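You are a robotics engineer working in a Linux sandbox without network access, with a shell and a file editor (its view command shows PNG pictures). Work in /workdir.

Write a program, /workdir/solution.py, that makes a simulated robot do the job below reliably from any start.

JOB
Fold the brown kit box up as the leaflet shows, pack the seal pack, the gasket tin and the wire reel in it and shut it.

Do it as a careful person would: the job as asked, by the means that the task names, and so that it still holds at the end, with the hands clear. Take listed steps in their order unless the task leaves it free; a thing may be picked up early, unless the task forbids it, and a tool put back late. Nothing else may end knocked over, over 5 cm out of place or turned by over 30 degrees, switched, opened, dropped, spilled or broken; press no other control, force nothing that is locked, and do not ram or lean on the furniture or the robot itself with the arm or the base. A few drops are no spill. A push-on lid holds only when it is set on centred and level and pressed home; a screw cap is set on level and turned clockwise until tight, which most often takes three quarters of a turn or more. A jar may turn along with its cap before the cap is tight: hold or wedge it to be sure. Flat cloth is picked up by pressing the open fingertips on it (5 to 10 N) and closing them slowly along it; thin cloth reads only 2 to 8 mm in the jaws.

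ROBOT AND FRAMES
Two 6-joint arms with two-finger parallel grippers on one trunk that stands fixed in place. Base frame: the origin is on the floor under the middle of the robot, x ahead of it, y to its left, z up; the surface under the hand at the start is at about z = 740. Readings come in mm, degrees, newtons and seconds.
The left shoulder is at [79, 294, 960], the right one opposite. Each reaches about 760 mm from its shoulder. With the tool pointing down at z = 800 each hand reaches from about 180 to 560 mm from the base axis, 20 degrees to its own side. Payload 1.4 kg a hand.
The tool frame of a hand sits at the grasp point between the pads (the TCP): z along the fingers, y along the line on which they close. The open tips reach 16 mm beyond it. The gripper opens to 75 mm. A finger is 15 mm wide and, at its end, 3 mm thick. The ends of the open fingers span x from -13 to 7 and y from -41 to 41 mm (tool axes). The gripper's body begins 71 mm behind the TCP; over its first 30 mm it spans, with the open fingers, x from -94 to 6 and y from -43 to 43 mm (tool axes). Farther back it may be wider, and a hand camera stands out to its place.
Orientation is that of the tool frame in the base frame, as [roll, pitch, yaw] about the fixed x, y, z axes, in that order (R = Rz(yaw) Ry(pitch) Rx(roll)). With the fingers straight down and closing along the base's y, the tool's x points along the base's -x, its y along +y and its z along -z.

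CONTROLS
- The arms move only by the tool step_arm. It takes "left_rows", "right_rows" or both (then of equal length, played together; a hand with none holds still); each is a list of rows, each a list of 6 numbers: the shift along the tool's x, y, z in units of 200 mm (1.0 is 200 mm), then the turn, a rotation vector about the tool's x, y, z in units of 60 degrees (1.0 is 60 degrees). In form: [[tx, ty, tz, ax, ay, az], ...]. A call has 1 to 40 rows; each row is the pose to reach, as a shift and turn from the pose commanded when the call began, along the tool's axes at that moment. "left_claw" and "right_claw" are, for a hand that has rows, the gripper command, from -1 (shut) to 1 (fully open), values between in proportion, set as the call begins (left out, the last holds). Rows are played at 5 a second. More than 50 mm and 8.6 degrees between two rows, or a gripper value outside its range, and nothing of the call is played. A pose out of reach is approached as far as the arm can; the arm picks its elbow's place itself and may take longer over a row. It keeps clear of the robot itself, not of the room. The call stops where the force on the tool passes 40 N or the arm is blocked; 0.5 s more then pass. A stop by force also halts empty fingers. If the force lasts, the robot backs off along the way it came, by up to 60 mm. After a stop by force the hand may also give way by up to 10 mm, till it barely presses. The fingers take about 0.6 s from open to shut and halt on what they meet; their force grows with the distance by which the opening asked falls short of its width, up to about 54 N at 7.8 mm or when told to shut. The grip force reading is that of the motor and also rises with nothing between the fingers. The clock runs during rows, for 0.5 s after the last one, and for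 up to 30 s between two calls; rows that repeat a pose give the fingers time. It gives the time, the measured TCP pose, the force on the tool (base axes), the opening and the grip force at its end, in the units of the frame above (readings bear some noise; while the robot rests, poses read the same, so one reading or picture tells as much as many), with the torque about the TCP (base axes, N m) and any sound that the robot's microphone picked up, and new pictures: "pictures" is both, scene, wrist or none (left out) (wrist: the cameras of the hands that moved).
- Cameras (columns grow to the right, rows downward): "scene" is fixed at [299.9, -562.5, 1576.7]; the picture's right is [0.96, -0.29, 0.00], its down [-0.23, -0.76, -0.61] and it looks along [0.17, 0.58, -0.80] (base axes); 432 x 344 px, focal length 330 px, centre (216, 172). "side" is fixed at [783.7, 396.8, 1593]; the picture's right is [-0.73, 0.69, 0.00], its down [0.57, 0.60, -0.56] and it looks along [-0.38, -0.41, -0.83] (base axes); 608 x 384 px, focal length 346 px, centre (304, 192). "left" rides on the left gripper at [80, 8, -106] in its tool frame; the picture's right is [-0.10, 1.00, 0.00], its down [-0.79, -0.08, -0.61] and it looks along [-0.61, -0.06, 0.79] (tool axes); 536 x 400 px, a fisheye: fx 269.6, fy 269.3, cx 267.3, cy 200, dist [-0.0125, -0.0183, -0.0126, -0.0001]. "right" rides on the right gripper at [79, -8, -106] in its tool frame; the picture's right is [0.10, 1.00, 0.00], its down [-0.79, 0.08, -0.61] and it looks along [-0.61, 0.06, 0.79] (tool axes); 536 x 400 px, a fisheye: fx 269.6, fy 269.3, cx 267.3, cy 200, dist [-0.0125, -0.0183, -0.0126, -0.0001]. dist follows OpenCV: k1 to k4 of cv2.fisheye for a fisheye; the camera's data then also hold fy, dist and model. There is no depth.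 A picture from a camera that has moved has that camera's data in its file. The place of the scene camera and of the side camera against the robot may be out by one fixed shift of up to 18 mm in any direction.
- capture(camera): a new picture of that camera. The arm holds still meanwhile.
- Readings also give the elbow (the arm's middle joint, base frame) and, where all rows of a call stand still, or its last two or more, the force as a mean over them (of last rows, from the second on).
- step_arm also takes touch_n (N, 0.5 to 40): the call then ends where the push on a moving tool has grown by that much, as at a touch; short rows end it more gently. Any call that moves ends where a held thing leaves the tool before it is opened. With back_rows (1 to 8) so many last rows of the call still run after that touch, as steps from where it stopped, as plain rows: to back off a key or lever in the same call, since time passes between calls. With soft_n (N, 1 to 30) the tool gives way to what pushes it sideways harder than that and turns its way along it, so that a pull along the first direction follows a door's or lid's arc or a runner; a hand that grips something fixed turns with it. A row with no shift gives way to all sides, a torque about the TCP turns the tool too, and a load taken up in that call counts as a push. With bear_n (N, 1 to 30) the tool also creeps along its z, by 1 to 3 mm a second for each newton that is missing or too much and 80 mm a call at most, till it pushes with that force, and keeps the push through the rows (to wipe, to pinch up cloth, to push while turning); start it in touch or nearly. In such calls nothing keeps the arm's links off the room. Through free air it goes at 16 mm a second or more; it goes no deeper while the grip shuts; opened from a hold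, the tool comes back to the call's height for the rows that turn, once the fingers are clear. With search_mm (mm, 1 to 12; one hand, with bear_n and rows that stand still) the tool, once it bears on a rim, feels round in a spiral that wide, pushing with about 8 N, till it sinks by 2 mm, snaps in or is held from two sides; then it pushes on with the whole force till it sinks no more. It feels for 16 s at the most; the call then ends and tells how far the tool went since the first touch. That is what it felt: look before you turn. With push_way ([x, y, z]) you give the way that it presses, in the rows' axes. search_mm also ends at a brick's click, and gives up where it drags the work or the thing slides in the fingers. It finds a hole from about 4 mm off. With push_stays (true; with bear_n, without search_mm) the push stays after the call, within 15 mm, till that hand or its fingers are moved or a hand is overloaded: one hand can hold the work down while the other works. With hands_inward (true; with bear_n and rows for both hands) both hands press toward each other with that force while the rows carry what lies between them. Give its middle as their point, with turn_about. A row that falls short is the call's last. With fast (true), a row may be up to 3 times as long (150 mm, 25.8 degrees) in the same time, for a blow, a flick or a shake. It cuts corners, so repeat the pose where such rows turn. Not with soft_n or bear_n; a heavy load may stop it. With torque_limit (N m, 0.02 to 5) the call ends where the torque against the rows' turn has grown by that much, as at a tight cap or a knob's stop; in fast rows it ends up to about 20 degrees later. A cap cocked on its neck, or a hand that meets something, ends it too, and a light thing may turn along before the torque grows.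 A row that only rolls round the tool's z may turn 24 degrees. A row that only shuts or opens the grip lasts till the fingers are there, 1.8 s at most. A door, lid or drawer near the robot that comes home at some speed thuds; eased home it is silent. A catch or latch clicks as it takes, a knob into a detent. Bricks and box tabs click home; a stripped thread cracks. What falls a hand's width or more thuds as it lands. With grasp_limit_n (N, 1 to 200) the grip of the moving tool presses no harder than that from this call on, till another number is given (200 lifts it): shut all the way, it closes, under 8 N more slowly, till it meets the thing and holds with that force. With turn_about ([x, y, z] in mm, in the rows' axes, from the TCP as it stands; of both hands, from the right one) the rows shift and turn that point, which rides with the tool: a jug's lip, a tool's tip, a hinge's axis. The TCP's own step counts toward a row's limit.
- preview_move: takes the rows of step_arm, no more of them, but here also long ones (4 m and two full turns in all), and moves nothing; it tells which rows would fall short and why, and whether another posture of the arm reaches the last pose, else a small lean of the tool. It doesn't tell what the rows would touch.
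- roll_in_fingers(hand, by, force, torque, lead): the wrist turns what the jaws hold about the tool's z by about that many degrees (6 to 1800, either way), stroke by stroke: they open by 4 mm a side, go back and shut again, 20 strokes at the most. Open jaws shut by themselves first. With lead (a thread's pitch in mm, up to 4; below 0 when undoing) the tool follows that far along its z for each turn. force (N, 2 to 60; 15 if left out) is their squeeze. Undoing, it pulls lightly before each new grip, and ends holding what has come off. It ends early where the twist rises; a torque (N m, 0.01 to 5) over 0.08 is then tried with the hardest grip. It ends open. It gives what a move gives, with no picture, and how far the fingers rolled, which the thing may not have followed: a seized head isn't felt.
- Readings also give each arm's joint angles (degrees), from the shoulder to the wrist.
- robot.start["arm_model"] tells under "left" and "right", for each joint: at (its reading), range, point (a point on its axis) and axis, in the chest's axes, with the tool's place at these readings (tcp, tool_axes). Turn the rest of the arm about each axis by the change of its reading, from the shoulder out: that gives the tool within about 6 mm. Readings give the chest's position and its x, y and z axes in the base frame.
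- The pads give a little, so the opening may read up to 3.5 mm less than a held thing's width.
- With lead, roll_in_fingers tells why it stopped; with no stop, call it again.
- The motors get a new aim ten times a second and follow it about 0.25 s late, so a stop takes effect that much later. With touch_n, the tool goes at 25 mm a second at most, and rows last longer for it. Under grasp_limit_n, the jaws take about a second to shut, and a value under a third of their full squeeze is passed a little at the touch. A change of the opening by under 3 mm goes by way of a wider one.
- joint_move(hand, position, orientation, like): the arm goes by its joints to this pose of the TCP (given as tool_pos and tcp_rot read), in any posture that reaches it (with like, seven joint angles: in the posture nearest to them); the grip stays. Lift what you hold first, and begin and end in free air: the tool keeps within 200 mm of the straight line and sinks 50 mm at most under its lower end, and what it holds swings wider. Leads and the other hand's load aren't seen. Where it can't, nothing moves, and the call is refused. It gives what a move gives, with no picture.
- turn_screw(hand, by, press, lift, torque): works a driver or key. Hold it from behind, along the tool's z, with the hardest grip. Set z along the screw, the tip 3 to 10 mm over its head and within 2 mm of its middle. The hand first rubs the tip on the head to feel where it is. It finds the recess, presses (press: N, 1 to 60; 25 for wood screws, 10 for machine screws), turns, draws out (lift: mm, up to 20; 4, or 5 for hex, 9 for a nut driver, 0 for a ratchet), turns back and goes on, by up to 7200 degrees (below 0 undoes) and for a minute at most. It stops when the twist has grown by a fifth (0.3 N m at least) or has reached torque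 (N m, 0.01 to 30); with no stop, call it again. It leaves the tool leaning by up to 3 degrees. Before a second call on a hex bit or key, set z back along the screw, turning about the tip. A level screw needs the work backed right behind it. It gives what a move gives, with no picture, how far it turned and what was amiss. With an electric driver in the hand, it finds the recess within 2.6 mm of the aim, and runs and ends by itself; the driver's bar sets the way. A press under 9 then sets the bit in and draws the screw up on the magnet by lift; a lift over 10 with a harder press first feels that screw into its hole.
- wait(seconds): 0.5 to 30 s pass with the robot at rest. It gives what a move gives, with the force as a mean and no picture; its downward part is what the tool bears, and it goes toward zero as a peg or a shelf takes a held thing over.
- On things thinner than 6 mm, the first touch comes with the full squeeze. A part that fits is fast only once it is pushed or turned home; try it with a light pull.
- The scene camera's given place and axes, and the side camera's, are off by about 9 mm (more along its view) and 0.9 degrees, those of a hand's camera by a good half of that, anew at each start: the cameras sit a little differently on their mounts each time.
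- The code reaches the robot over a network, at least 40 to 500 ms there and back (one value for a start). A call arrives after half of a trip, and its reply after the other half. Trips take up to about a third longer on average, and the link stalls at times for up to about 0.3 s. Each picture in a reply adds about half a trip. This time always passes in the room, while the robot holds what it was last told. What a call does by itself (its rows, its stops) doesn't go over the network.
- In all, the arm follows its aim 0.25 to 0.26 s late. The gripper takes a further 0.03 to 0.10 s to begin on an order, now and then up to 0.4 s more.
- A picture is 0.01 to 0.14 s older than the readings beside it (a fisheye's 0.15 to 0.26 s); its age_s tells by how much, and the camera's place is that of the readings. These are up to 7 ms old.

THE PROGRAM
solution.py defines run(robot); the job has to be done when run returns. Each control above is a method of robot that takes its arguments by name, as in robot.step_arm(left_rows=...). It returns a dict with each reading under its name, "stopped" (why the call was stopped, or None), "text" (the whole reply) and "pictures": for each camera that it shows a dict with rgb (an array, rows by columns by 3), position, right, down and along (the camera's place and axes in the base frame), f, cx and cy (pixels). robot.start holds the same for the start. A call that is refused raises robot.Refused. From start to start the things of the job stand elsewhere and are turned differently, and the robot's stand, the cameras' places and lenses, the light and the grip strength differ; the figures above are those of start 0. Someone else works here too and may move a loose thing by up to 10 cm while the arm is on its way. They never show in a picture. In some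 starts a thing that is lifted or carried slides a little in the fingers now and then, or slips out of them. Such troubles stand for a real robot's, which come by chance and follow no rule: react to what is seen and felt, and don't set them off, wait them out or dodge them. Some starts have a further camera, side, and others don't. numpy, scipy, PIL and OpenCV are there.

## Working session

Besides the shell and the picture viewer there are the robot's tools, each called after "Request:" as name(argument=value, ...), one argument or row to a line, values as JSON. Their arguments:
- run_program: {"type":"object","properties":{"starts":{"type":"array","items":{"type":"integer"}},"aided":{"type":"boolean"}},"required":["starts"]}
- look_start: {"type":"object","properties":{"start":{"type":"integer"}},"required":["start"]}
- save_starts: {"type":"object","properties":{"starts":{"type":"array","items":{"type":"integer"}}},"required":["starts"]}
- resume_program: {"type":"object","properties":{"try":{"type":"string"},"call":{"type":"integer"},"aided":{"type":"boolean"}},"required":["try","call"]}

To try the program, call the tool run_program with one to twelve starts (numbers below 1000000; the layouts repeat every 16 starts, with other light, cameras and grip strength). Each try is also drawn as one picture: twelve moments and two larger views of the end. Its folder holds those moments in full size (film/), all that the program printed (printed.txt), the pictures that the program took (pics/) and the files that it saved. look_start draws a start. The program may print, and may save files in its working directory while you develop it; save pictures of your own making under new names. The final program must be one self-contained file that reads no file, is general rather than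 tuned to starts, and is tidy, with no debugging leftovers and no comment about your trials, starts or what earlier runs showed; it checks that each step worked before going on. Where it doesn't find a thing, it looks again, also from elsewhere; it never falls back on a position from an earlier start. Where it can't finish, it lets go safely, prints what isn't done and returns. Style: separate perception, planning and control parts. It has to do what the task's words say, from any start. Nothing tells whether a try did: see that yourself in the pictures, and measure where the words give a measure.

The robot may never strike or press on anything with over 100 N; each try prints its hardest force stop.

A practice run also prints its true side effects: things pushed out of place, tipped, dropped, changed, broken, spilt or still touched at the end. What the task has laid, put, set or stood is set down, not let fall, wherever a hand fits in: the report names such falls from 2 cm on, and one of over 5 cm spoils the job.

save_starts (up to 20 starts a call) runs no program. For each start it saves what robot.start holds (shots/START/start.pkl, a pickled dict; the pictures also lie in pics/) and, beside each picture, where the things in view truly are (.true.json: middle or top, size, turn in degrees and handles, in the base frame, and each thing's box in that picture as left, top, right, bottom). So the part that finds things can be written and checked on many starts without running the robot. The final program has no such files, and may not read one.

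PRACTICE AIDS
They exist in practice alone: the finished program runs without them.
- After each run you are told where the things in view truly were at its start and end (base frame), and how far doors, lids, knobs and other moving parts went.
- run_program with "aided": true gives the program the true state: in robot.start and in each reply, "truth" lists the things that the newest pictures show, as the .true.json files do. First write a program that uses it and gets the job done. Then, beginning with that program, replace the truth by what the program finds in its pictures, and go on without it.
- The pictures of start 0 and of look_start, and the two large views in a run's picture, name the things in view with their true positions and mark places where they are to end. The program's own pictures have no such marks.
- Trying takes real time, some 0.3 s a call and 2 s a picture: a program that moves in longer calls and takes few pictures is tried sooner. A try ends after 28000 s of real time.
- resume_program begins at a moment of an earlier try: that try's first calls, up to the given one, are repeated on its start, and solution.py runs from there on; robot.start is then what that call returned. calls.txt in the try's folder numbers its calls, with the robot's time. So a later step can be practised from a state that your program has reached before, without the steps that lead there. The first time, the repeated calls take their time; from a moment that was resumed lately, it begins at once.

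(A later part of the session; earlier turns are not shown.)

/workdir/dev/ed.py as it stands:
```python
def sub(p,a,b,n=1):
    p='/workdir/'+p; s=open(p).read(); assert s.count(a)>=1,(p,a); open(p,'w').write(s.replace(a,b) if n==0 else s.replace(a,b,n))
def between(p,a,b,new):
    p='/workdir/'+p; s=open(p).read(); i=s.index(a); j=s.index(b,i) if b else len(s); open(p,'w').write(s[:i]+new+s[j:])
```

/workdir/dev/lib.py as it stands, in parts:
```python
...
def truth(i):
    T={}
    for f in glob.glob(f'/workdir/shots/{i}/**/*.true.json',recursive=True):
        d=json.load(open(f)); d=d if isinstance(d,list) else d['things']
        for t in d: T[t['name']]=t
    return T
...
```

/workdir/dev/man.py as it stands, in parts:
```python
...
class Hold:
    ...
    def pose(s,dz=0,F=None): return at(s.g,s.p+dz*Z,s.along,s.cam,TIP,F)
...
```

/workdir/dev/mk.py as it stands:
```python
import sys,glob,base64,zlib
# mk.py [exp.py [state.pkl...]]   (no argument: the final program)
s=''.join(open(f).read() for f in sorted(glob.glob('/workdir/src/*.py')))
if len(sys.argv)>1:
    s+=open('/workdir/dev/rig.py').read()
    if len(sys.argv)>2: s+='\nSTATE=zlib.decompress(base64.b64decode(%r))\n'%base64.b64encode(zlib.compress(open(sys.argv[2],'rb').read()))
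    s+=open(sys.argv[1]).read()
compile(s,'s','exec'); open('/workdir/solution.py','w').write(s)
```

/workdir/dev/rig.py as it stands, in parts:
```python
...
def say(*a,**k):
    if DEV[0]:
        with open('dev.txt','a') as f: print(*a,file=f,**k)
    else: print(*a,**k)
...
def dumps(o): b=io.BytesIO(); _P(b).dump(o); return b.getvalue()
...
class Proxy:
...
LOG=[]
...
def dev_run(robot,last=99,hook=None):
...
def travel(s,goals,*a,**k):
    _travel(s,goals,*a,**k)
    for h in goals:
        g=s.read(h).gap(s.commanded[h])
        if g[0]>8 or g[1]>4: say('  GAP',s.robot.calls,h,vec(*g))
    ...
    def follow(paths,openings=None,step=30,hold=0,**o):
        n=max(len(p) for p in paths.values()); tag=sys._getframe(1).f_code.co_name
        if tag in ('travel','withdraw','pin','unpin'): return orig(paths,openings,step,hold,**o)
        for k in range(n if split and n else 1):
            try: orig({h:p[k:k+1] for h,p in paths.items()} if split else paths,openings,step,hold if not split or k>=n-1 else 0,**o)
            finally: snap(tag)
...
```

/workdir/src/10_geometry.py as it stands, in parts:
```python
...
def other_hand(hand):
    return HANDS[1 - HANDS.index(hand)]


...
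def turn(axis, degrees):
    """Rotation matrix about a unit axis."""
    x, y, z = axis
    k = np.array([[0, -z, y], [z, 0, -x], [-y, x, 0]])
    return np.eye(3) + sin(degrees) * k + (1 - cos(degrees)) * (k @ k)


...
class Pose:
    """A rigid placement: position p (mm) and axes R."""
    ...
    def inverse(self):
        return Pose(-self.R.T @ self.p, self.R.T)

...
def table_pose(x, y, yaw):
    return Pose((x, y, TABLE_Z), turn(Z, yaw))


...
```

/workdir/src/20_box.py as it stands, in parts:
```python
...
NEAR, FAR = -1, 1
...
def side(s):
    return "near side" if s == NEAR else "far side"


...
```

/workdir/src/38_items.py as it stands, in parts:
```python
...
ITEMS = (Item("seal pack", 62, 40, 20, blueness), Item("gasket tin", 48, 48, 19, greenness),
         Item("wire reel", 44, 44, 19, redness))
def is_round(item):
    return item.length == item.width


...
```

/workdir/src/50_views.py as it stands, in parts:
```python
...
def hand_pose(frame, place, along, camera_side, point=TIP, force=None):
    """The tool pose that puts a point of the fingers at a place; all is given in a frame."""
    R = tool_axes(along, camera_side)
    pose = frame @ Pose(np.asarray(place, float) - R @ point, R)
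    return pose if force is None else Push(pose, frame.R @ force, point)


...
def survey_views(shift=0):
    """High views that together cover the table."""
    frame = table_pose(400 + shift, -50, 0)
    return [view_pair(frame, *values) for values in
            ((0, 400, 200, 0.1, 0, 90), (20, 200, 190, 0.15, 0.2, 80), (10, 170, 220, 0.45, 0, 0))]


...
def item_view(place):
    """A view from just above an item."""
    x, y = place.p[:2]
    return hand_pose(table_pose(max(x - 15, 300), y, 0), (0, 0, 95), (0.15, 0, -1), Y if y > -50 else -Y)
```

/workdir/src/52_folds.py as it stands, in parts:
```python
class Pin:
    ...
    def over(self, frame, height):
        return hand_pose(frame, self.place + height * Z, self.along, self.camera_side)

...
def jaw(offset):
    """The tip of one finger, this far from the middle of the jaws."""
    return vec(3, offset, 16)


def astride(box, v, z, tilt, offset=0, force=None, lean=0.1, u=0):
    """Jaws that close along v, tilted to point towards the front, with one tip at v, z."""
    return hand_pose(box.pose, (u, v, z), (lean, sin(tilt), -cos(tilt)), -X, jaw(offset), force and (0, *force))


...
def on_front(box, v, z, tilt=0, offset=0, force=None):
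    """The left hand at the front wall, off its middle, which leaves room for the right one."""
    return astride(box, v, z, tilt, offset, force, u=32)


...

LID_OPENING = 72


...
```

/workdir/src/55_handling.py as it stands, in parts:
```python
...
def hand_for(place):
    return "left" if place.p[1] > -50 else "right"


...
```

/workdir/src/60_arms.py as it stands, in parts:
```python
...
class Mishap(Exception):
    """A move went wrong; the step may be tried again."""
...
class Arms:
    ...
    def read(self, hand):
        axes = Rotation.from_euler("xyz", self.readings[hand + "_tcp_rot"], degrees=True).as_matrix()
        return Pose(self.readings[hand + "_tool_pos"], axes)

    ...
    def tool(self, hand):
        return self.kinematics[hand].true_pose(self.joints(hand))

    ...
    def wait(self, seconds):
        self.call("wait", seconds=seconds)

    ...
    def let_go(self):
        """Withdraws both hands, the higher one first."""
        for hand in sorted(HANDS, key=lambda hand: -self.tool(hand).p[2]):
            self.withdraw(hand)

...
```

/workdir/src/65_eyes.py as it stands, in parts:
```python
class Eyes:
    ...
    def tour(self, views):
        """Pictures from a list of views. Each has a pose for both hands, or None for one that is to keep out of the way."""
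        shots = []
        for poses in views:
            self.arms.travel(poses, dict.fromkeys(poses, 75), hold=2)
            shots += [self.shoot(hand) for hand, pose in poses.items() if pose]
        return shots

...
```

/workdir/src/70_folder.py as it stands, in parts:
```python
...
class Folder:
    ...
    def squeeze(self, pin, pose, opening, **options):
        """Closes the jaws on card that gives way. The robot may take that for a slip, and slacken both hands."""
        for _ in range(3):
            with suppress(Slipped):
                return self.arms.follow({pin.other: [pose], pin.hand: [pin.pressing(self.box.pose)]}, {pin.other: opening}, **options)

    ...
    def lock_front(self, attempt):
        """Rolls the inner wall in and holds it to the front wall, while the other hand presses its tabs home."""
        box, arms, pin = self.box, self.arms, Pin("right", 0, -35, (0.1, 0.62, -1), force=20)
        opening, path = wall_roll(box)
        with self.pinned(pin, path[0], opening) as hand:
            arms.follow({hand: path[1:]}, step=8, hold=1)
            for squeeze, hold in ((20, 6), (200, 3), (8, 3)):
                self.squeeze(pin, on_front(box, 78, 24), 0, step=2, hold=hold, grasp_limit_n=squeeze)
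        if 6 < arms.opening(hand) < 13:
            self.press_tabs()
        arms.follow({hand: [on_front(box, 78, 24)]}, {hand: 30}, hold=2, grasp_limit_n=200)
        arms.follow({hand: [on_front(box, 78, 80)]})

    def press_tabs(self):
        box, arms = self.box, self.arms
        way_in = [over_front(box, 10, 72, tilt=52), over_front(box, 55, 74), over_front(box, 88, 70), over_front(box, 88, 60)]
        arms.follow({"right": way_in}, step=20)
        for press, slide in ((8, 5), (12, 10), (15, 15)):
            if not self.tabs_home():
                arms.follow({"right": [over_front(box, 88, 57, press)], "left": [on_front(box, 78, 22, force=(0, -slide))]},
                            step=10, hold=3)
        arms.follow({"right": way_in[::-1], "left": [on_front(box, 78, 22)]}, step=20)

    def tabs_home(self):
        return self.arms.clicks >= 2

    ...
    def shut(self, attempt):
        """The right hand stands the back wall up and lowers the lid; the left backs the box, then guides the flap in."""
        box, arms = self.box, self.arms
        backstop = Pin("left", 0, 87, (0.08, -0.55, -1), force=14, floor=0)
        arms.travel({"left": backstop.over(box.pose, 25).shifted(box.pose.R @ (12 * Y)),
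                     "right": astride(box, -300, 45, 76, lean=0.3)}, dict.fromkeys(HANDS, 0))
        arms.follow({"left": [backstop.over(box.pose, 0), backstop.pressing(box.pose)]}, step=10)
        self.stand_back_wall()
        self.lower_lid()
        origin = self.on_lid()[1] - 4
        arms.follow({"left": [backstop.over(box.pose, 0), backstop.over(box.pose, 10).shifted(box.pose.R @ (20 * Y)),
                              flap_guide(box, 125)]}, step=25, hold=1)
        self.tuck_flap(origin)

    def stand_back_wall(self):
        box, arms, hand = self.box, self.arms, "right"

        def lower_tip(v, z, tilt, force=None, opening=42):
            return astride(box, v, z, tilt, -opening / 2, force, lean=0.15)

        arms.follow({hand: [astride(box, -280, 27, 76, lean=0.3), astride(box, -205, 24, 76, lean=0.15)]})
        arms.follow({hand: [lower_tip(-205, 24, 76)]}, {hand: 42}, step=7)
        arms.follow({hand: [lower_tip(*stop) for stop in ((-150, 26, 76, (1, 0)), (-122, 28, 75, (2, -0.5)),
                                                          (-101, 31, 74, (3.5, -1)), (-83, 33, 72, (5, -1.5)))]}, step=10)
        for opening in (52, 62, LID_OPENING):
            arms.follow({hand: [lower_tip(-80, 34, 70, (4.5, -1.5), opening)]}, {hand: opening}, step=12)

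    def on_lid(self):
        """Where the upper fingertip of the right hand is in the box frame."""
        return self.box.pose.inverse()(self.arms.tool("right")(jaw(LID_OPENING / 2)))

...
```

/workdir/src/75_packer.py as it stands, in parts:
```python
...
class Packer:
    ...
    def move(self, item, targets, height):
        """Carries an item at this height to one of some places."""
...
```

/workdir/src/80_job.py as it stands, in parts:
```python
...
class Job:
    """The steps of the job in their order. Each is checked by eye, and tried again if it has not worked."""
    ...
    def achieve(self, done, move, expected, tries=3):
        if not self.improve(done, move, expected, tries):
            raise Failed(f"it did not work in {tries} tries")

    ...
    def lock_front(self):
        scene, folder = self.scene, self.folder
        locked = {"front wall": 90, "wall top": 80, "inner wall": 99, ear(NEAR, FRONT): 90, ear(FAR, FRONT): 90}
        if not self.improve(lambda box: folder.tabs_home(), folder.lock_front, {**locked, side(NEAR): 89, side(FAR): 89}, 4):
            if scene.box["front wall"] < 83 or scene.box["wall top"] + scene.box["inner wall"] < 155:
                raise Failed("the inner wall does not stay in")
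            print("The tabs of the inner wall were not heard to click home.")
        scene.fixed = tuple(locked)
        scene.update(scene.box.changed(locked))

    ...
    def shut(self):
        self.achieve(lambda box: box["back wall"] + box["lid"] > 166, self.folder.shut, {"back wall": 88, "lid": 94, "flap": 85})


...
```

```bash
cd /workdir && for s in 1 7; do echo START $s; sed -n '/== 7/,/== 8/p' runs/061_start$s/dev.txt | cut -c1-150 | sed 's/lock_front//' | tail -n +2 | grep -v press_tabs | tail -n 19 | head -17; done; for s in 1 4 6 7 8 9 10 15; do echo $s $(sed -n '/== 5/,/== 6/p' runs/061_start$s/dev.txt | grep -o "[nf][SF]E\?=[0-9]*/[0-9]*" | tr '\n' ' '); done; grep -h MISHAP runs/06[01]_*/dev.txt | sed "s/; the commanded.*one//" | cut -c1-170 | sed 's/:[0-9]*//g; s/row [0-9]*//' | sort | uniq -c | sort -rn
```

```text
START 1
  T0 [257]  FW91 WT98 IW23 nFE93 nS91 d [0. 0. 0.] z0 L [31. 70. 30.] w52 F[ 1. -0.  5.] R [ -4. -40.  -3.] w0 F[-0.  2. 19.]
  T1 [259] squeeze FW90 WT98 IW59 nFE90 nS90 d [0. 0. 0.] z0 L [32. 76. 27.] w18 F[-4.  2.  1.] R [ -4. -40.  -3.] w0 F[-0.  2. 20.]
  T2 [261] squeeze FW90 WT87 IW75 nFE90 nS89 d [0. 0. 0.] z0 L [31. 75. 28.] w15 F[0. 1. 1.] R [ -4. -41.  -3.] w0 F[ 0. -0. 19.]
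  T3 [263] squeeze FW89 WT89 IW74 nFE90 nS89 d [0. 0. 0.] z0 L [31. 76. 28.] w16 F[-1.  2.  1.] R [ -4. -41.  -3.] w0 F[-1.  2. 19.]
  T4 [266]  FW88 WT82 IW58 nFE89 nS88 d [-1.  5.  0.] z1 L [31. 75. 29.] w30 F[-0.  1.  1.] R [ -6. -40.  44.] w0 F[ 0. -0. -1.]
  T5 [268]  FW86 WT74 IW54 nFE89 nS88 d [-2. 13.  0.] z26 L [30. 76. 76.] w30 F[-1.  0. -1.] R [ -6. -40.  45.] w0 F[ 0.  0. -0.]
[276] t668 n4 q0.73 at 401,51,1.5 err -7.9,-7.2,-0.5 FW=52/52 WT=6/56 IW=94/41 nS=80/80 nFE=83/86 fS=79/79 fFE=43/86 fBE=88/76
  T6 [279]  FW91 WT48 IW55 nFE106 nS86 d [0. 0. 0.] z0 L [31. 66. 46.] w46 F[-1.  2.  9.] R [ -2. -42.  -3.] w0 F[-1.  1. 19.]
  T7 [281] squeeze FW89 WT85 IW78 nFE90 nS89 d [0. 0. 0.] z0 L [30. 77. 26.] w17 F[-0.  0.  1.] R [ -2. -42.  -3.] w0 F[ 0.  0. 20.]
  T8 [283] squeeze FW90 WT70 IW102 nFE91 nS88 d [0. 0. 0.] z0 L [30. 78. 26.] w12 F[0. 2. 1.] R [ -2. -42.  -3.] w0 F[-0. -1. 21.]
  T9 [285] squeeze FW90 WT71 IW102 nFE90 nS88 d [0. 0. 0.] z0 L [30. 79. 26.] w12 F[-1.  1.  2.] R [ -2. -42.  -3.] w0 F[-0. -0. 20.]
  T15 [298]  FW87 WT68 IW77 nFE89 nS88 d [1. 5. 0.] z1 L [32. 77. 27.] w30 F[-1.  0.  0.] R [-50.  11.  70.] w0 F[-0.  0. -0.]
  T16 [300]  FW86 WT66 IW70 nFE89 nS87 d [ 0. 14. -1.] z30 L [30. 79. 77.] w30 F[ 0. -0. -1.] R [-50.  11.  70.] w0 F[ 1.  0. -0.]
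[308] t735 n4 q0.77 at 382,74,8.6 err -7.1,-6.9,-1.4 FW=52/52 WT=4/52 IW=105/57 nS=80/87 nFE=69/86 fS=80/81 fFE=101/86 fBE=87/75
[329] t799 n4 q0.75 at 389,76,9.4 err -6.4,-7.1,-0.6 FW=89/90 WT=51/70 IW=101/108 nS=88/88 nFE=82/90 fS=88/88 fFE=78/90 fBE=86/75
  # 339 ['heard: click, click']
[346] t855 n2 q0.75 at 388,75,9.4 err -6.8,-7.6,-1.6 FW=89/90 WT=56/80 IW=101/99 nS=88/89 nFE=84/90 fS=89/89 fFE=81/90 fBE=85/74
START 7
  T0 [244]  FW91 WT88 IW16 nFE104 nS92 d [0. 0. 0.] z0 L [32. 70. 44.] w52 F[ 1.  1. 12.] R [ -3. -40.   0.] w0 F[-0. -1. 19.]
  T1 [246] squeeze FW90 WT91 IW36 nFE93 nS89 d [0. 0. 0.] z0 L [32. 70. 44.] w26 F[2. 1. 8.] R [ -3. -40.   0.] w0 F[-0. -0. 20.]
  T2 [248] squeeze FW90 WT97 IW61 nFE90 nS90 d [0. 0. 0.] z0 L [32. 77. 43.] w12 F[-1.  1.  7.] R [ -3. -40.   0.] w0 F[-1.  0. 20.]
  T3 [250] squeeze FW90 WT97 IW61 nFE90 nS90 d [0. 0. 0.] z0 L [32. 77. 43.] w12 F[-1.  1.  8.] R [ -3. -40.   0.] w0 F[-0.  0. 20.]
  T9 [263]  FW87 WT85 IW47 nFE89 nS88 d [1. 1. 0.] z1 L [34. 75. 39.] w30 F[-1.  0.  2.] R [-51.  12.  71.] w0 F[ 0.  0. -0.]
  T10 [265]  FW62 WT59 IW35 nFE86 nS79 d [-4.  2.  1.] z1 L [29. 78. 74.] w30 F[-0.  1.  0.] R [-51.  12.  71.] w0 F[ 1. -0. -1.]
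[273] t741 n4 q0.69 at 428,25,1.2 err -0.8,-10.3,-1.8 FW=64/57 WT=-8/56 IW=95/34 LID=12/15 nS=79/79 nFE=54/86 fS=79/80 fFE=101/86
  T11 [276]  FW88 WT85 IW49 nFE90 nS89 d [0. 0. 0.] z0 L [31. 64. 19.] w46 F[-3.  1.  2.] R [  0. -42.   1.] w0 F[ 0. -1. 19.]
  T12 [278] squeeze FW89 WT85 IW80 nFE90 nS89 d [0. 0. 0.] z0 L [31. 76. 19.] w19 F[ 2.  1. -2.] R [  0. -42.   0.] w0 F[-2.  0. 20.]
  T13 [280] squeeze FW90 WT72 IW109 nFE90 nS88 d [0. 0. 0.] z0 L [31. 80. 20.] w8 F[ 0. -1. -2.] R [  0. -42.   1.] w0 F[-1. -1. 21.]
  T14 [282] squeeze FW90 WT72 IW108 nFE90 nS88 d [0. 0. 0.] z0 L [31. 80. 20.] w9 F[ 0.  0. -1.] R [  0. -42.   1.] w0 F[-1. -1. 21.]
  # 289 ['heard: click, click']
  T19 [293]  FW90 WT80 IW99 nFE90 nS89 d [-2.  1. -1.] z1 L [32. 80. 20.] w30 F[-0.  0. -0.] R [-51.  10.  69.] w0 F[ 0. -0. -0.]
  T20 [295]  FW90 WT80 IW99 nFE90 nS89 d [-2.  1. -1.] z1 L [30. 80. 76.] w30 F[0. 1. 0.] R [-51.  10.  69.] w0 F[ 1. -0. -0.]
[300] t805 n2 q0.84 at 436,27,1.8 err -1.4,-10.2,-2.2 FW=89/90 WT=57/80 IW=93/99 LID=12/16 nS=88/89 nFE=84/90 fS=89/89 fFE=96/90
== 8 raise the back wall call 300 real 1227
1 fS=80/79 fFE=89/86 nS=79/79 nFE=87/86 fS=80/79 nS=79/80
4 fS=81/80 fFE=89/86 nS=79/80 nFE=85/84 fS=81/80 nS=79/80
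6 fS=79/79 fFE=88/85 nS=79/77 nFE=88/85 fS=79/79 nS=78/78
7 fS=78/80 fFE=88/86 nS=79/79 nFE=88/86 fS=80/80 nS=78/79
8 fS=80/79 fFE=89/86 nS=80/80 nFE=87/86 fS=80/80 nS=79/80
9 fS=79/79 fFE=87/85 nS=80/80 nFE=86/85 fS=79/80 nS=80/80
10 fS=79/79 fFE=89/86 nS=81/80 nFE=88/86 fS=79/79 nS=79/80
15 fS=77/80 fFE=88/86 nS=79/80 nFE=88/87 fS=77/80 nS=80/80
      3   MISHAP ('the lid does not come down',) ['lower_lid', 'shut', 'g', 'attempt']
      3   MISHAP ('the flap does not go in',) ['tuck_flap', 'shut', 'g', 'attempt']
      3   MISHAP ('stopped in  (right hand) the held thing left the tool',) ['play', 'follow', 'fold_wing', 'attempt']
      3   MISHAP ('stopped in  (left hand) the arm was blocked (hand on something outside)',) ['play', 'follow', 'lock_front', 'g']
      2   MISHAP ('stopped in  (left hand) the held thing left the tool',) ['play', 'travel', 'travel', 'move']
      2   MISHAP ('stopped in  (left hand) the arm was blocked (hand on something outside)',) ['play', 'follow', 'follow', 'lock_front']
      2   MISHAP ("stopped in  (right hand) the force on the tool changed by as much as was asked; the commanded pose now lies on the row's line, as far along as the tool 
      1   MISHAP ('stopped in  (right hand) the held thing left the tool',) ['play', 'travel', 'travel', 'move']
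      1   MISHAP ('stopped in  (right hand) the held thing left the tool',) ['play', 'follow', 'move', 'handle']
      1   MISHAP ('stopped in  (right hand) the force on the tool passed its limit at 40 N (the readings are from after the stop)',) ['play', 'follow', 'follow
      1   MISHAP ('stopped in  (right hand) the force on the tool passed its limit at 40 N (the readings are from after the stop)',) ['play', 'follow', 'crease_si
      1   MISHAP ('stopped in  (right hand) the arm was blocked',) ['play', 'follow', 'follow', 'stand_back_wall']
      1   MISHAP ('stopped in  (left hand) the force on the tool passed its limit at 41 N (the readings are from after the stop)',) ['play', 'follow', 'lock_front
      1   MISHAP ('stopped in  (left hand) the force on the tool passed its limit at 40 N (the readings are from after the stop)',) ['play', 'follow', 'lock_front
      1   MISHAP ('stopped in  (left hand) the force on the tool passed its limit at 40 N (the readings are from after the stop)',) ['play', 'follow', 'follow
      1   MISHAP ('out of reach',) ['play', 'follow', 'withdraw', 'pinned']
      1   MISHAP ('out of reach',) ['play', 'follow', 'fold_wing', 'attempt']
      1   MISHAP ("stopped in  (left hand) the force on the tool changed by as much as was asked; the commanded pose now lies on the row's line, as far along as the tool go
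```

```bash
cd /workdir && cat dev/ed.py; cat > /tmp/a.py <<'E'
exec(open('dev/ed.py').read())
F='src/70_folder.py'
between(F,'''            for squeeze, hold in ((20, 6)''','''    def press_tabs''','''            for squeeze, press, hold in ((20, 2, 7), (200, 0, 3), (8, 0, 3)):
                self.squeeze(pin, on_front(box, 78, 19, force=(0, -press)), 0, step=5, hold=hold, grasp_limit_n=squeeze)
            if arms.opening(hand) > 11:
                raise Mishap("the inner wall does not lie against the front wall")
        if arms.opening(hand) <= 11:
            self.press_tabs()
            arms.follow({hand: [on_front(box, 78, 19)]}, {hand: 30 if self.tabs_home() else 54}, hold=2, grasp_limit_n=200)
            arms.follow({hand: [on_front(box, 78, 80)]})

''')
sub(F,'"left": [on_front(box, 78, 22, force=(0, -slide))]','"left": [on_front(box, 78, 18, force=(0, -slide))]')
sub(F,'"left": [on_front(box, 78, 22)]','"left": [on_front(box, 78, 18)]')
sub(F,'"right": astride(box, -300, 45, 76, lean=0.3)}','"right": under_lid(box, -350, 55, lean=0.3)}')
between(F,'    def stand_back_wall','    def on_lid','''    def stand_back_wall(self):
        """A finger lifts the lid close to its crease, so that the back wall follows. Then the other one takes the wall over."""
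        box, arms, hand = self.box, self.arms, "right"
        arms.follow({hand: [under_lid(box, -295, 36, lean=0.25), under_lid(box, -235, 36), under_lid(box, -186, 82)]}, step=18)
        arms.follow({hand: [under_lid(box, -147, 32, (1, 0)), under_lid(box, -134, 52, (1.5, 1.2))]}, step=8)
        for opening, v, z, force in ((26, -120, 53, (1.7, 1)), (50, -101, 53, (2, 0.5)), (50, -72, 54, (4.5, -1)),
                                     (61, -70, 61, (4.5, -1.5)), (LID_OPENING, -68, 68, (4.5, -1.5))):
            arms.follow({hand: [under_lid(box, v, z, force)]}, {hand: opening}, step=8)
        _, v, z = box.pose.inverse()(arms.tool(hand)(jaw(-LID_OPENING / 2)))
        if v < -92 or z > 44:
            arms.wait(4)
            raise Mishap("the finger does not hold the back wall upright")

''')
sub('src/52_folds.py','''LID_OPENING = 72
''','''def under_lid(box, v, z, force=None, lean=0.15):
    """The right hand behind the box, as flat as the table lets it lie."""
    return astride(box, v, z, 70, 0, force, lean)


LID_OPENING = 72
''')
sub('src/80_job.py','''        self.achieve(lambda box: box["back wall"] + box["lid"] > 166, self.folder.shut, {"back wall": 88, "lid": 94, "flap": 85})''',
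'''        self.achieve(lambda box: box["back wall"] + box["lid"] > 166 and box["flap"] > 30, self.folder.shut,
                     {"back wall": 88, "lid": 94, "flap": 85}, 4)''')
sub('src/80_job.py','side(NEAR): 89, side(FAR): 89}, 4)','side(NEAR): 89, side(FAR): 89}, 5)')
E
python3 /tmp/a.py; cat src/50_views.py src/65_eyes.py; sed -n 1,100p src/30_camera.py
```

```text
def sub(p,a,b,n=1):
    p='/workdir/'+p; s=open(p).read(); assert s.count(a)>=1,(p,a); open(p,'w').write(s.replace(a,b) if n==0 else s.replace(a,b,n))
def between(p,a,b,new):
    p='/workdir/'+p; s=open(p).read(); i=s.index(a); j=s.index(b,i) if b else len(s); open(p,'w').write(s[:i]+new+s[j:])


# ---------------------------------------------------------------- planning: where the hands go

def hand_pose(frame, place, along, camera_side, point=TIP, force=None):
    """The tool pose that puts a point of the fingers at a place; all is given in a frame."""
    R = tool_axes(along, camera_side)
    pose = frame @ Pose(np.asarray(place, float) - R @ point, R)
    return pose if force is None else Push(pose, frame.R @ force, point)


def view(frame, u, v, z, lean_u, lean_v, swing):
    """A pose for looking; the camera is swung anticlockwise from the robot's side of the hand."""
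    return hand_pose(frame, (u, v, z), (lean_u, lean_v, -1), turn(Z, swing) @ -X)


def view_pair(frame, u, v, z, lean_u, lean_v, swing):
    """Mirrored poses for both hands, leaning inwards and with the cameras swung outwards."""
    return {hand: view(frame, u, m * v, z, lean_u, -m * lean_v, -m * swing) for hand, m in zip(HANDS, (1, -1))}


def survey_views(shift=0):
    """High views that together cover the table."""
    frame = table_pose(400 + shift, -50, 0)
    return [view_pair(frame, *values) for values in
            ((0, 400, 200, 0.1, 0, 90), (20, 200, 190, 0.15, 0.2, 80), (10, 170, 220, 0.45, 0, 0))]


def calibration_views(blank):
    """Varied close views of the flat blank."""
    frame = table_pose(max(blank["x"], 420), blank["y"] - 30, 0)
    return [view_pair(frame, *values) for values in
            ((-40, 120, 130, 0.1, 0.6, 50), (20, 120, 110, 0.4, 0.5, 10), (-80, 130, 110, 0.1, 0.2, -30),
             (-80, 110, 90, -0.1, 0.9, 70), (-50, 150, 160, 0.1, 0.1, 70))]


def box_views(box):
    """Pairs of views from which the box can be measured, the best first."""
    if box["back wall"] + box["lid"] > 100:
        pairs = (((30, 110, 140, 0, -0.5, -80), (-40, -130, 180, 0.15, 0.3, -30)),
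                 ((-60, 150, 120, 0.3, -0.7, 0), (-10, -150, 130, 0, 0.5, -20)))
    elif box["back wall"] + box["lid"] > 22:
        pairs = (((-40, 20, 140, 0.1, -0.6, -50), (-80, -250, 200, 0.3, 0.15, 0)),
                 ((-80, -60, 125, 0.3, -0.6, 10), (20, -250, 240, 0.2, 0.2, 70)))
    else:
        pairs = (((-90, 130, 125, 0.1, -0.4, -20), (30, -130, 120, 0.1, 0.25, 70)),
                 ((20, 130, 130, 0, -0.5, -60), (-80, -160, 110, 0.2, 0.1, -10)))
    frame = table_pose(np.clip(box["x"], 385, 470), box["y"], 0)
    return [{hand: view(frame, *values) for hand, values in zip(HANDS, pair)} for pair in pairs]


def item_view(place):
    """A view from just above an item."""
    x, y = place.p[:2]
    return hand_pose(table_pose(max(x - 15, 300), y, 0), (0, 0, 95), (0.15, 0, -1), Y if y > -50 else -Y)


class Eyes:
    """Takes pictures with the hand cameras, and learns their colours and their true places."""

    def __init__(self, arms):
        self.arms = arms
        self.white = dict.fromkeys(HANDS, (1, 1, 1))
        self.card_tint = dict.fromkeys(HANDS, 0.27)
        self.groups = []

    def shoot(self, hand):
        picture = self.arms.call("capture", camera=hand)["pictures"][hand]
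        return Shot(hand, picture, self.arms.kinematics[hand].posture(self.arms.joints(hand)), self.arms.spheres())

    def develop(self, shot):
        pose = self.arms.kinematics[shot.hand].camera_pose(shot.posture)
        camera = Camera(shot.picture, pose, self.white[shot.hand], self.card_tint[shot.hand])
        centres, radii = shot.robot
        apart = np.linalg.norm(centres - pose.p, axis=1) > radii + 25
        camera.robot = centres[apart], radii[apart]
        return camera

    def look(self, hand):
        return self.develop(self.shoot(hand))

    def tour(self, views):
        """Pictures from a list of views. Each has a pose for both hands, or None for one that is to keep out of the way."""
        shots = []
        for poses in views:
            self.arms.travel(poses, dict.fromkeys(poses, 75), hold=2)
            shots += [self.shoot(hand) for hand, pose in poses.items() if pose]
        return shots

    def learn_colours(self, shots):
        """Balances the cameras' colours, and gives the flat blank as they roughly show it (None if they don't)."""
        for hand in HANDS:
            self.white[hand] = white_of([Camera(shot.picture) for shot in shots if shot.hand == hand])
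        blank, match = find_blank([self.develop(shot) for shot in shots])
        for hand in HANDS:
            self.card_tint[hand] = card_tint_of([self.develop(shot) for shot in shots if shot.hand == hand], blank)
        return blank if match > 0.2 else None

    def learn_arms(self, shots, blank):
        """Calibrates the arms on pictures of the flat blank, and gives its place (None if they disagree)."""
        sightings = [s for s in (sight_blank(shot, self.develop(shot), blank) for shot in shots) if s]
        if any(sum(s.hand == hand for s in sightings) < 2 for hand in HANDS):
            return None
        errors, blank, misfit = calibrate(self.arms.kinematics, self.groups + [sightings])
        if misfit > 2:
            return None
        self.groups.append(sightings)
        for hand, kinematics in self.arms.kinematics.items():
            kinematics.errors = errors[hand]
            cameras = [self.develop(shot) for shot in shots if shot.hand == hand]
            kinematics.tool_in_camera = locate_tool(cameras, kinematics.mount) or kinematics.tool_in_camera
        return blank

# ---------------------------------------------------------------- perception

class Camera:
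    """A picture with its lens and its place. Colours are balanced, so that the table is grey."""

    def __init__(self, picture, pose=None, white=(1, 1, 1), card_tint=0.3):
        self.rgb = (picture["rgb"] / np.asarray(white)).astype(np.float32)
        self.card_tint = card_tint
        self.robot = np.zeros((0, 3)), np.zeros(0)
        axes = np.column_stack([picture["right"], picture["down"], picture["along"]])
        self.pose = pose or Pose(picture["position"], Rotation.from_matrix(axes).as_matrix())
        self.focal = vec(picture["f"], picture.get("fy", picture["f"]))
        self.centre = vec(picture["cx"], picture["cy"])
        self.fisheye = picture["dist"] if picture.get("model") == "fisheye" else None

    @cached_property
    def tints(self):
        """Per pixel: the logarithms of red over blue and of red over green."""
        logs = np.log(cv2.GaussianBlur(self.rgb, (0, 0), 0.7) + 6)
        return logs[..., :1] - logs[..., :0:-1]

    @cached_property
    def card(self):
        """Per pixel: from 1 on brown card to -1 on anything else."""
        warm, red = self.tints[..., 0], self.tints[..., 1]
        shade = np.log(np.maximum(0.8 * np.percentile(self.brightness, 92) / (self.brightness + 6), 1))
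        brown = np.minimum((warm - 0.2 * shade) / self.card_tint, 1)
        brown *= np.clip(2.5 - np.abs(red - 0.42 * warm) / (0.04 + 0.1 * np.abs(warm)), 0, 1)
        return np.clip((brown - 0.5) / 0.4, -1, 1).astype(np.float32)

    @cached_property
    def brightness(self):
        return cv2.GaussianBlur(self.rgb, (0, 0), 0.7).max(-1)

    @cached_property
    def darkness(self):
        """Per pixel: the logarithm of how much darker it is than card that lies flat."""
        lit = self.brightness[self.card > 0.5]
        return np.log((np.percentile(lit, 75) if len(lit) else 150) / (self.brightness + 3)).astype(np.float32)

    @cached_property
    def clear(self):
        """Per pixel: 1, or 0 where it is too dark to tell what is there."""
        return ((self.brightness > 0.28 * np.percentile(self.brightness, 92)) | (self.card > 0.5)).astype(np.float32)

    def _stretch(self, angle):
        k, a2 = self.fisheye, angle * angle
        return 1 + a2 * (k[0] + a2 * (k[1] + a2 * (k[2] + a2 * k[3])))

    def project(self, points, pose=None):
        pose = pose or self.pose
        local = (points - pose.p) @ pose.R
        if self.fisheye is None:
            return local[..., :2] / np.maximum(local[..., 2:], 1e-3) * self.focal + self.centre
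        radius = np.hypot(local[..., 0], local[..., 1]) + 1e-9
        angle = np.minimum(np.arctan2(radius, local[..., 2]), 1.35)
        return local[..., :2] * (angle * self._stretch(angle) / radius)[..., None] * self.focal + self.centre

    def local_rays(self, pixels):
        m = (np.asarray(pixels, float) - self.centre) / self.focal
        radius = np.linalg.norm(m, axis=-1) + 1e-9
        angle = np.arctan(radius)
        if self.fisheye is not None:
            for _ in range(12):
                angle = np.minimum(radius / self._stretch(angle), 1.4)
        return np.concatenate([m * (np.sin(angle) / radius)[..., None], np.cos(angle)[..., None]], -1)

    def on_level(self, pixels, z):
        rays = self.local_rays(pixels) @ self.pose.R.T
        return self.pose.p + rays * ((z - self.pose.p[2]) / rays[..., 2])[..., None]

    def sees(self, pixels, margin=6):
        rows, columns = self.rgb.shape[:2]
        inside = ((pixels > margin) & (pixels < (columns - margin, rows - margin))).all(-1)
        if self.fisheye is not None:
            inside &= np.linalg.norm(pixels - self.centre, axis=-1) < 260 - margin
        return inside

    def shows(self, points):
        """Which points lie in the picture with no part of the robot before them."""
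        rays = points - self.pose.p
        lengths = np.linalg.norm(rays, axis=-1, keepdims=True)
        centres = self.robot[0] - self.pose.p
        along = np.clip((rays / lengths) @ centres.T, 0, lengths)
        nearest = (centres ** 2).sum(1) - 2 * along * ((rays / lengths) @ centres.T) + along ** 2
        return self.sees(self.project(points)) & (nearest > self.robot[1] ** 2).all(-1)

    def from_above(self, image, points, unseen=0):
        """An image's values where it shows these points."""
        pixels = self.project(points)
        values = sample(image, pixels)
        values[~self.sees(pixels)] = unseen
        return values


def ramp(values, low, high):
    return np.clip((values - low) / (high - low), 0, 1).astype(np.float32)
```

```bash
cd /workdir && python3 - <<'E'
exec(open('dev/ed.py').read())
sub('src/70_folder.py','{hand: 30 if self.tabs_home() else 54}','{hand: 46}')
E
cat > dev/e.py <<'E'
def run(robot):
    steps=Job.steps
    def experiment(job):
        A=job.arms; S=job.scene; r=A.robot; out=[]
        def flip(hand,p,h0,h1,w):
            m=1 if hand=='left' else -1
            def at(lean,z): return hand_pose(Pose(p),(0,0,z),turn(X,m*lean)@-Z,turn(X,m*lean)@(m*Y),(0,0,6))
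            a=-42
            A.travel({hand:at(a,h0/2+60),other_hand(hand):None},{hand:75})
            A.follow({hand:[at(a,h0/2+2)]},step=12,hold=2); A.follow({hand:[at(a,h0/2+2)]},{hand:0},hold=5,grasp_limit_n=40)
            say('grip',A.opening(hand))
            A.follow({hand:[at(a,45),at(0,45),at(a+80,45),at(a+80,h1/2+2)]},step=10,hold=2)
            A.follow({hand:[at(a+80,h1/2+2)]},{hand:75},hold=3,grasp_limit_n=200); A.follow({hand:[at(a+80,110)]},step=15)
        def look(item,p,tag):
            hand=hand_for(Pose(p)); n=len(LOG)
            for d in ((0,0,0),(50,-40*np.sign(p[1]),0)): S.eyes.tour([{hand:item_view(Pose(p+d)),other_hand(hand):None}])
            S.eyes.tour([{hand:survey_views()[0][hand]}])
            out.append((item.name,tag,p,list(range(n,len(LOG))),r.truth[item.name])); say(out[-1])
            open('out.pkl','wb').write(dumps((out,S)))
        for item in ITEMS:
          try:
            p=S.places[item].p; hand=hand_for(S.places[item]); long=int(S.box['y']*10)%2
            if not is_round(item):
                job.packer.move(item,[table_pose(p[0],p[1],y) for y in ((0,180) if long else (90,-90))],20); p=S.places[item].p
            look(item,p,'up')
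            h=item.width if is_round(item) or long else item.length
            flip(hand,p,item.height,h,0); look(item,p,'side')
            flip(hand,p,h,item.height,0); look(item,p,'down')
          except Mishap: A.let_go()
    Job.steps=lambda s: steps(s)[:3]+[('exp',lambda: experiment(s))]
    dev_run(robot)
E
python3 dev/mk.py dev/e.py
```

```text
(no output)
```

Request:
run_program(
  starts=[4,13,14],
  aided=true,
)

```text
start 4: the program ran to its end; ended at 424 s after 165 calls; force stops 0; side effects: none; picture: runs/063_start4/film.png
truly, at the start (base frame, mm): brown kit box middle [385.0, 93.0, 741.0], turned -169.0 degrees; seal pack middle [265.0, 358.0, 750.0], turned 80.0 degrees; brown kit box inside top [385.0, 91.0, 743.0], turned -169.0 degrees; gasket tin middle [521.0, 286.0, 749.0], turned 124.0 degrees; wire reel middle [289.0, -296.0, 749.0], turned 158.0 degrees; brown kit box right back ear middle [295.0, -31.0, 741.0], turned to 0.0 degrees (shut 90.0, open 0.0); brown kit box right side middle [276.0, 73.0, 741.0], turned to 0.0 degrees (shut 90.0, open 0.0); brown kit box right lid wing middle [325.0, -132.0, 741.0], turned to 0.0 degrees (shut 90.0, open 0.0); brown kit box back wall middle [405.0, -11.0, 741.0], turned to -0.0 degrees (shut 90.0, open 0.0); brown kit box inner wall middle [355.0, 252.0, 741.0], turned to 0.0 degrees (shut 90.0, open 0.0); brown kit box wall top middle [360.0, 225.0, 741.0], turned to -0.0 degrees (shut 90.0, open 0.0); brown kit box front wall middle [365.0, 198.0, 741.0], turned to -0.0 degrees (shut 90.0, open 0.0); brown kit box right front ear middle [256.0, 178.0, 741.0], turned to -0.0 degrees (shut 90.0, open 0.0); brown kit box lid middle [423.0, -111.0, 741.0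], turned to 0.0 degrees (shut 90.0, open 0.0); brown kit box left front ear middle [474.0, 219.0, 741.0], turned to -0.0 degrees (shut 90.0, open 0.0); brown kit box left back ear middle [514.0, 10.0, 741.0], turned to 0.0 degrees (shut 90.0, open 0.0)
truly, at the end (base frame, mm): 
truly, parts that move: brown kit box right back ear turns from 90 (shut) to 0 (open) degrees: 0 at the start, 0 to 0.1 on the way, 0.1 at the end; brown kit box right side turns from 90 (shut) to 0 (open) degrees: 0 at the start, 0 to 0 on the way, 0 at the end; brown kit box right lid wing turns from 90 (shut) to 0 (open) degrees: 0 at the start, 0 to 0.1 on the way, 0.1 at the end; brown kit box back wall turns from 90 (shut) to 0 (open) degrees: -0 at the start, -0 to -0 on the way, -0 at the end; brown kit box inner wall turns from 90 (shut) to 0 (open) degrees: 0 at the start, 0 to 0 on the way, -0 at the end; brown kit box wall top turns from 90 (shut) to 0 (open) degrees: -0 at the start, -0 to 0.5 on the way, 0.5 at the end; brown kit box front wall turns from 90 (shut) to 0 (open) degrees: -0 at the start, -0 to -0 on the way, -0 at the end; brown kit box right front ear turns from 90 (shut) to 0 (open) degrees: -0 at the start, -0 to -0 on the way, 0 at the end
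reached 4

start 13: the program ran to its end; ended at 356 s after 155 calls; force stops 0; side effects: none; picture: runs/063_start13/film.png
truly, at the start (base frame, mm): brown kit box middle [422.0, 47.0, 741.0], turned 166.0 degrees; seal pack middle [370.0, 352.0, 750.0], turned 1.0 degrees; brown kit box inside top [421.0, 45.0, 743.0], turned 166.0 degrees; gasket tin middle [512.0, 305.0, 749.0], turned 82.0 degrees; wire reel middle [478.0, -500.0, 749.0], turned -43.0 degrees; brown kit box right back ear middle [289.0, -29.0, 741.0], turned to 0.0 degrees (shut 90.0, open 0.0); brown kit box right lid wing middle [273.0, -133.0, 741.0], turned to 0.0 degrees (shut 90.0, open 0.0); brown kit box back wall middle [396.0, -56.0, 741.0], turned to -0.0 degrees (shut 90.0, open 0.0); brown kit box lid middle [372.0, -154.0, 741.0], turned to -0.0 degrees (shut 90.0, open 0.0); brown kit box right side middle [314.0, 74.0, 741.0], turned to -0.0 degrees (shut 90.0, open 0.0); brown kit box lid flap middle [349.0, -248.0, 741.0], turned to 0.0 degrees (shut 90.0, open 0.0); brown kit box left lid wing middle [469.0, -182.0, 741.0], turned to 0.0 degrees (shut 90.0, open 0.0); brown kit box left back ear middle [504.0, -82.0, 741.0], turned to 0.0 degrees (shut 90.0, open 0.0); brown kit box left side middle [530.0, 20.0, 741.0], turned to 0.0 degrees (shut 90.0, open 0.0); brown kit box right front ear middle [340.0, 178.0, 741.0], turned to -0.0 degrees (shut 90.0, open 0.0); brown kit box front wall middle [447.0, 150.0, 741.0], turned to -0.0 degrees (shut 90.0, open 0.0)
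truly, at the end (base frame, mm): brown kit box middle [437.0, 10.0, 742.0], turned 179.0 degrees; seal pack middle [373.0, 349.0, 750.0], turned -1.0 degrees; brown kit box inside top [437.0, 8.0, 743.0], turned 179.0 degrees; gasket tin middle [513.0, 306.0, 749.0], turned -121.0 degrees; wire reel middle [486.0, -514.0, 749.0], turned 44.0 degrees; brown kit box inner wall middle [441.0, 171.0, 742.0], turned to -0.1 degrees (shut 90.0, open 0.0); brown kit box wall top middle [440.0, 144.0, 742.0], turned to 0.0 degrees (shut 90.0, open 0.0); brown kit box right front ear middle [328.0, 120.0, 742.0], turned to 0.0 degrees (shut 90.0, open 0.0); brown kit box front wall middle [439.0, 116.0, 742.0], turned to -0.0 degrees (shut 90.0, open 0.0); brown kit box lid flap middle [429.0, -294.0, 741.0], turned to -0.0 degrees (shut 90.0, open 0.0); scrap tray middle [480.0, 435.0, 752.0], turned -90.0 degrees; brown kit box left front ear middle [550.0, 114.0, 742.0], turned to 0.0 degrees (shut 90.0, open 0.0); brown kit box right side middle [326.0, 12.0, 742.0], turned to 0.0 degrees (shut 90.0, open 0.0); brown kit box lid middle [432.0, -198.0, 741.0], turned to 0.0 degrees (shut 90.0, open 0.0); brown kit box right lid wing middle [331.0, -198.0, 742.0], turned to 0.0 degrees (shut 90.0, open 0.0); brown kit box left lid wing middle [532.0, -203.0, 742.0], turned to 0.1 degrees (shut 90.0, open 0.0)
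truly, parts that move: brown kit box right back ear turns from 90 (shut) to 0 (open) degrees: 0 at the start, 0 to 0.1 on the way, 0.1 at the end; brown kit box right lid wing turns from 90 (shut) to 0 (open) degrees: 0 at the start, 0 to 0 on the way, 0 at the end; brown kit box back wall turns from 90 (shut) to 0 (open) degrees: -0 at the start, -0 to -0 on the way, -0 at the end; brown kit box lid turns from 90 (shut) to 0 (open) degrees: -0 at the start, -0 to -0 on the way, 0 at the end; brown kit box right side turns from 90 (shut) to 0 (open) degrees: -0 at the start, -0 to -0 on the way, 0 at the end; brown kit box lid flap turns from 90 (shut) to 0 (open) degrees: 0 at the start, 0 to 0 on the way, -0 at the end; brown kit box left lid wing turns from 90 (shut) to 0 (open) degrees: 0 at the start, 0 to 0.1 on the way, 0.1 at the end; brown kit box left back ear turns from 90 (shut) to 0 (open) degrees: 0 at the start, 0 to 0.1 on the way, 0.1 at the end
reached 4

start 14: the program ran to its end; ended at 394 s after 181 calls; force stops 0; side effects: none; picture: runs/063_start14/film.png
truly, at the start (base frame, mm): brown kit box middle [472.0, -63.0, 741.0], turned 157.0 degrees; seal pack middle [557.0, 231.0, 750.0], turned -156.0 degrees; brown kit box inside top [471.0, -64.0, 743.0], turned 157.0 degrees; gasket tin middle [431.0, 255.0, 749.0], turned -125.0 degrees; wire reel middle [315.0, -421.0, 749.0], turned 131.0 degrees; brown kit box right lid wing middle [296.0, -217.0, 741.0], turned to 0.0 degrees (shut 90.0, open 0.0); brown kit box right back ear middle [328.0, -116.0, 741.0], turned to 0.0 degrees (shut 90.0, open 0.0); brown kit box right side middle [369.0, -19.0, 741.0], turned to 0.0 degrees (shut 90.0, open 0.0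); brown kit box right front ear middle [411.0, 80.0, 741.0], turned to -0.0 degrees (shut 90.0, open 0.0); brown kit box lid middle [391.0, -253.0, 741.0], turned to 0.0 degrees (shut 90.0, open 0.0); brown kit box back wall middle [430.0, -160.0, 741.0], turned to -0.0 degrees (shut 90.0, open 0.0); brown kit box lid flap middle [353.0, -342.0, 741.0], turned to 0.0 degrees (shut 90.0, open 0.0); brown kit box front wall middle [513.0, 35.0, 741.0], turned to -0.0 degrees (shut 90.0, open 0.0); brown kit box wall top middle [524.0, 61.0, 741.0], turned to -0.0 degrees (shut 90.0, open 0.0); brown kit box left lid wing middle [482.0, -296.0, 741.0], turned to 0.0 degrees (shut 90.0, open 0.0); brown kit box inner wall middle [535.0, 86.0, 741.0], turned to 0.0 degrees (shut 90.0, open 0.0)
truly, at the end (base frame, mm): brown kit box middle [424.0, 7.0, 742.0], turned -178.0 degrees; seal pack middle [552.0, 300.0, 750.0], turned 180.0 degrees; brown kit box inside top [424.0, 5.0, 743.0], turned -178.0 degrees; gasket tin middle [344.0, 377.0, 749.0], turned -86.0 degrees; wire reel middle [305.0, -434.0, 749.0], turned -130.0 degrees; brown kit box inner wall middle [419.0, 168.0, 742.0], turned to -0.1 degrees (shut 90.0, open 0.0); brown kit box wall top middle [420.0, 141.0, 742.0], turned to 0.1 degrees (shut 90.0, open 0.0); scrap tray middle [430.0, 385.0, 752.0], turned -90.0 degrees; brown kit box front wall middle [421.0, 113.0, 742.0], turned to 0.0 degrees (shut 90.0, open 0.0); brown kit box right front ear middle [310.0, 111.0, 742.0], turned to 0.0 degrees (shut 90.0, open 0.0); brown kit box lid flap middle [433.0, -297.0, 742.0], turned to -0.1 degrees (shut 90.0, open 0.0); brown kit box left front ear middle [532.0, 117.0, 742.0], turned to 0.0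 degrees (shut 90.0, open 0.0); brown kit box right side middle [313.0, 4.0, 742.0], turned to 0.0 degrees (shut 90.0, open 0.0); brown kit box right lid wing middle [329.0, -206.0, 742.0], turned to 0.6 degrees (shut 90.0, open 0.0); brown kit box lid middle [430.0, -200.0, 742.0], turned to 0.0 degrees (shut 90.0, open 0.0); diaphragm middle [370.0, 525.0, 751.0], turned -90.0 degrees
truly, parts that move: brown kit box right lid wing turns from 90 (shut) to 0 (open) degrees: 0 at the start, 0 to 0.6 on the way, 0.6 at the end; brown kit box right back ear turns from 90 (shut) to 0 (open) degrees: 0 at the start, 0 to 0.1 on the way, 0.1 at the end; brown kit box right side turns from 90 (shut) to 0 (open) degrees: 0 at the start, 0 to 0 on the way, 0 at the end; brown kit box right front ear turns from 90 (shut) to 0 (open) degrees: -0 at the start, -0 to -0 on the way, 0 at the end; brown kit box lid turns from 90 (shut) to 0 (open) degrees: 0 at the start, 0 to 0.1 on the way, 0 at the end; brown kit box back wall turns from 90 (shut) to 0 (open) degrees: -0 at the start, -0 to -0 on the way, 0 at the end; brown kit box lid flap turns from 90 (shut) to 0 (open) degrees: 0 at the start, -0.1 to 0 on the way, -0.1 at the end; brown kit box front wall turns from 90 (shut) to 0 (open) degrees: -0 at the start, -0.1 to -0 on the way, 0 at the end
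reached 4
```

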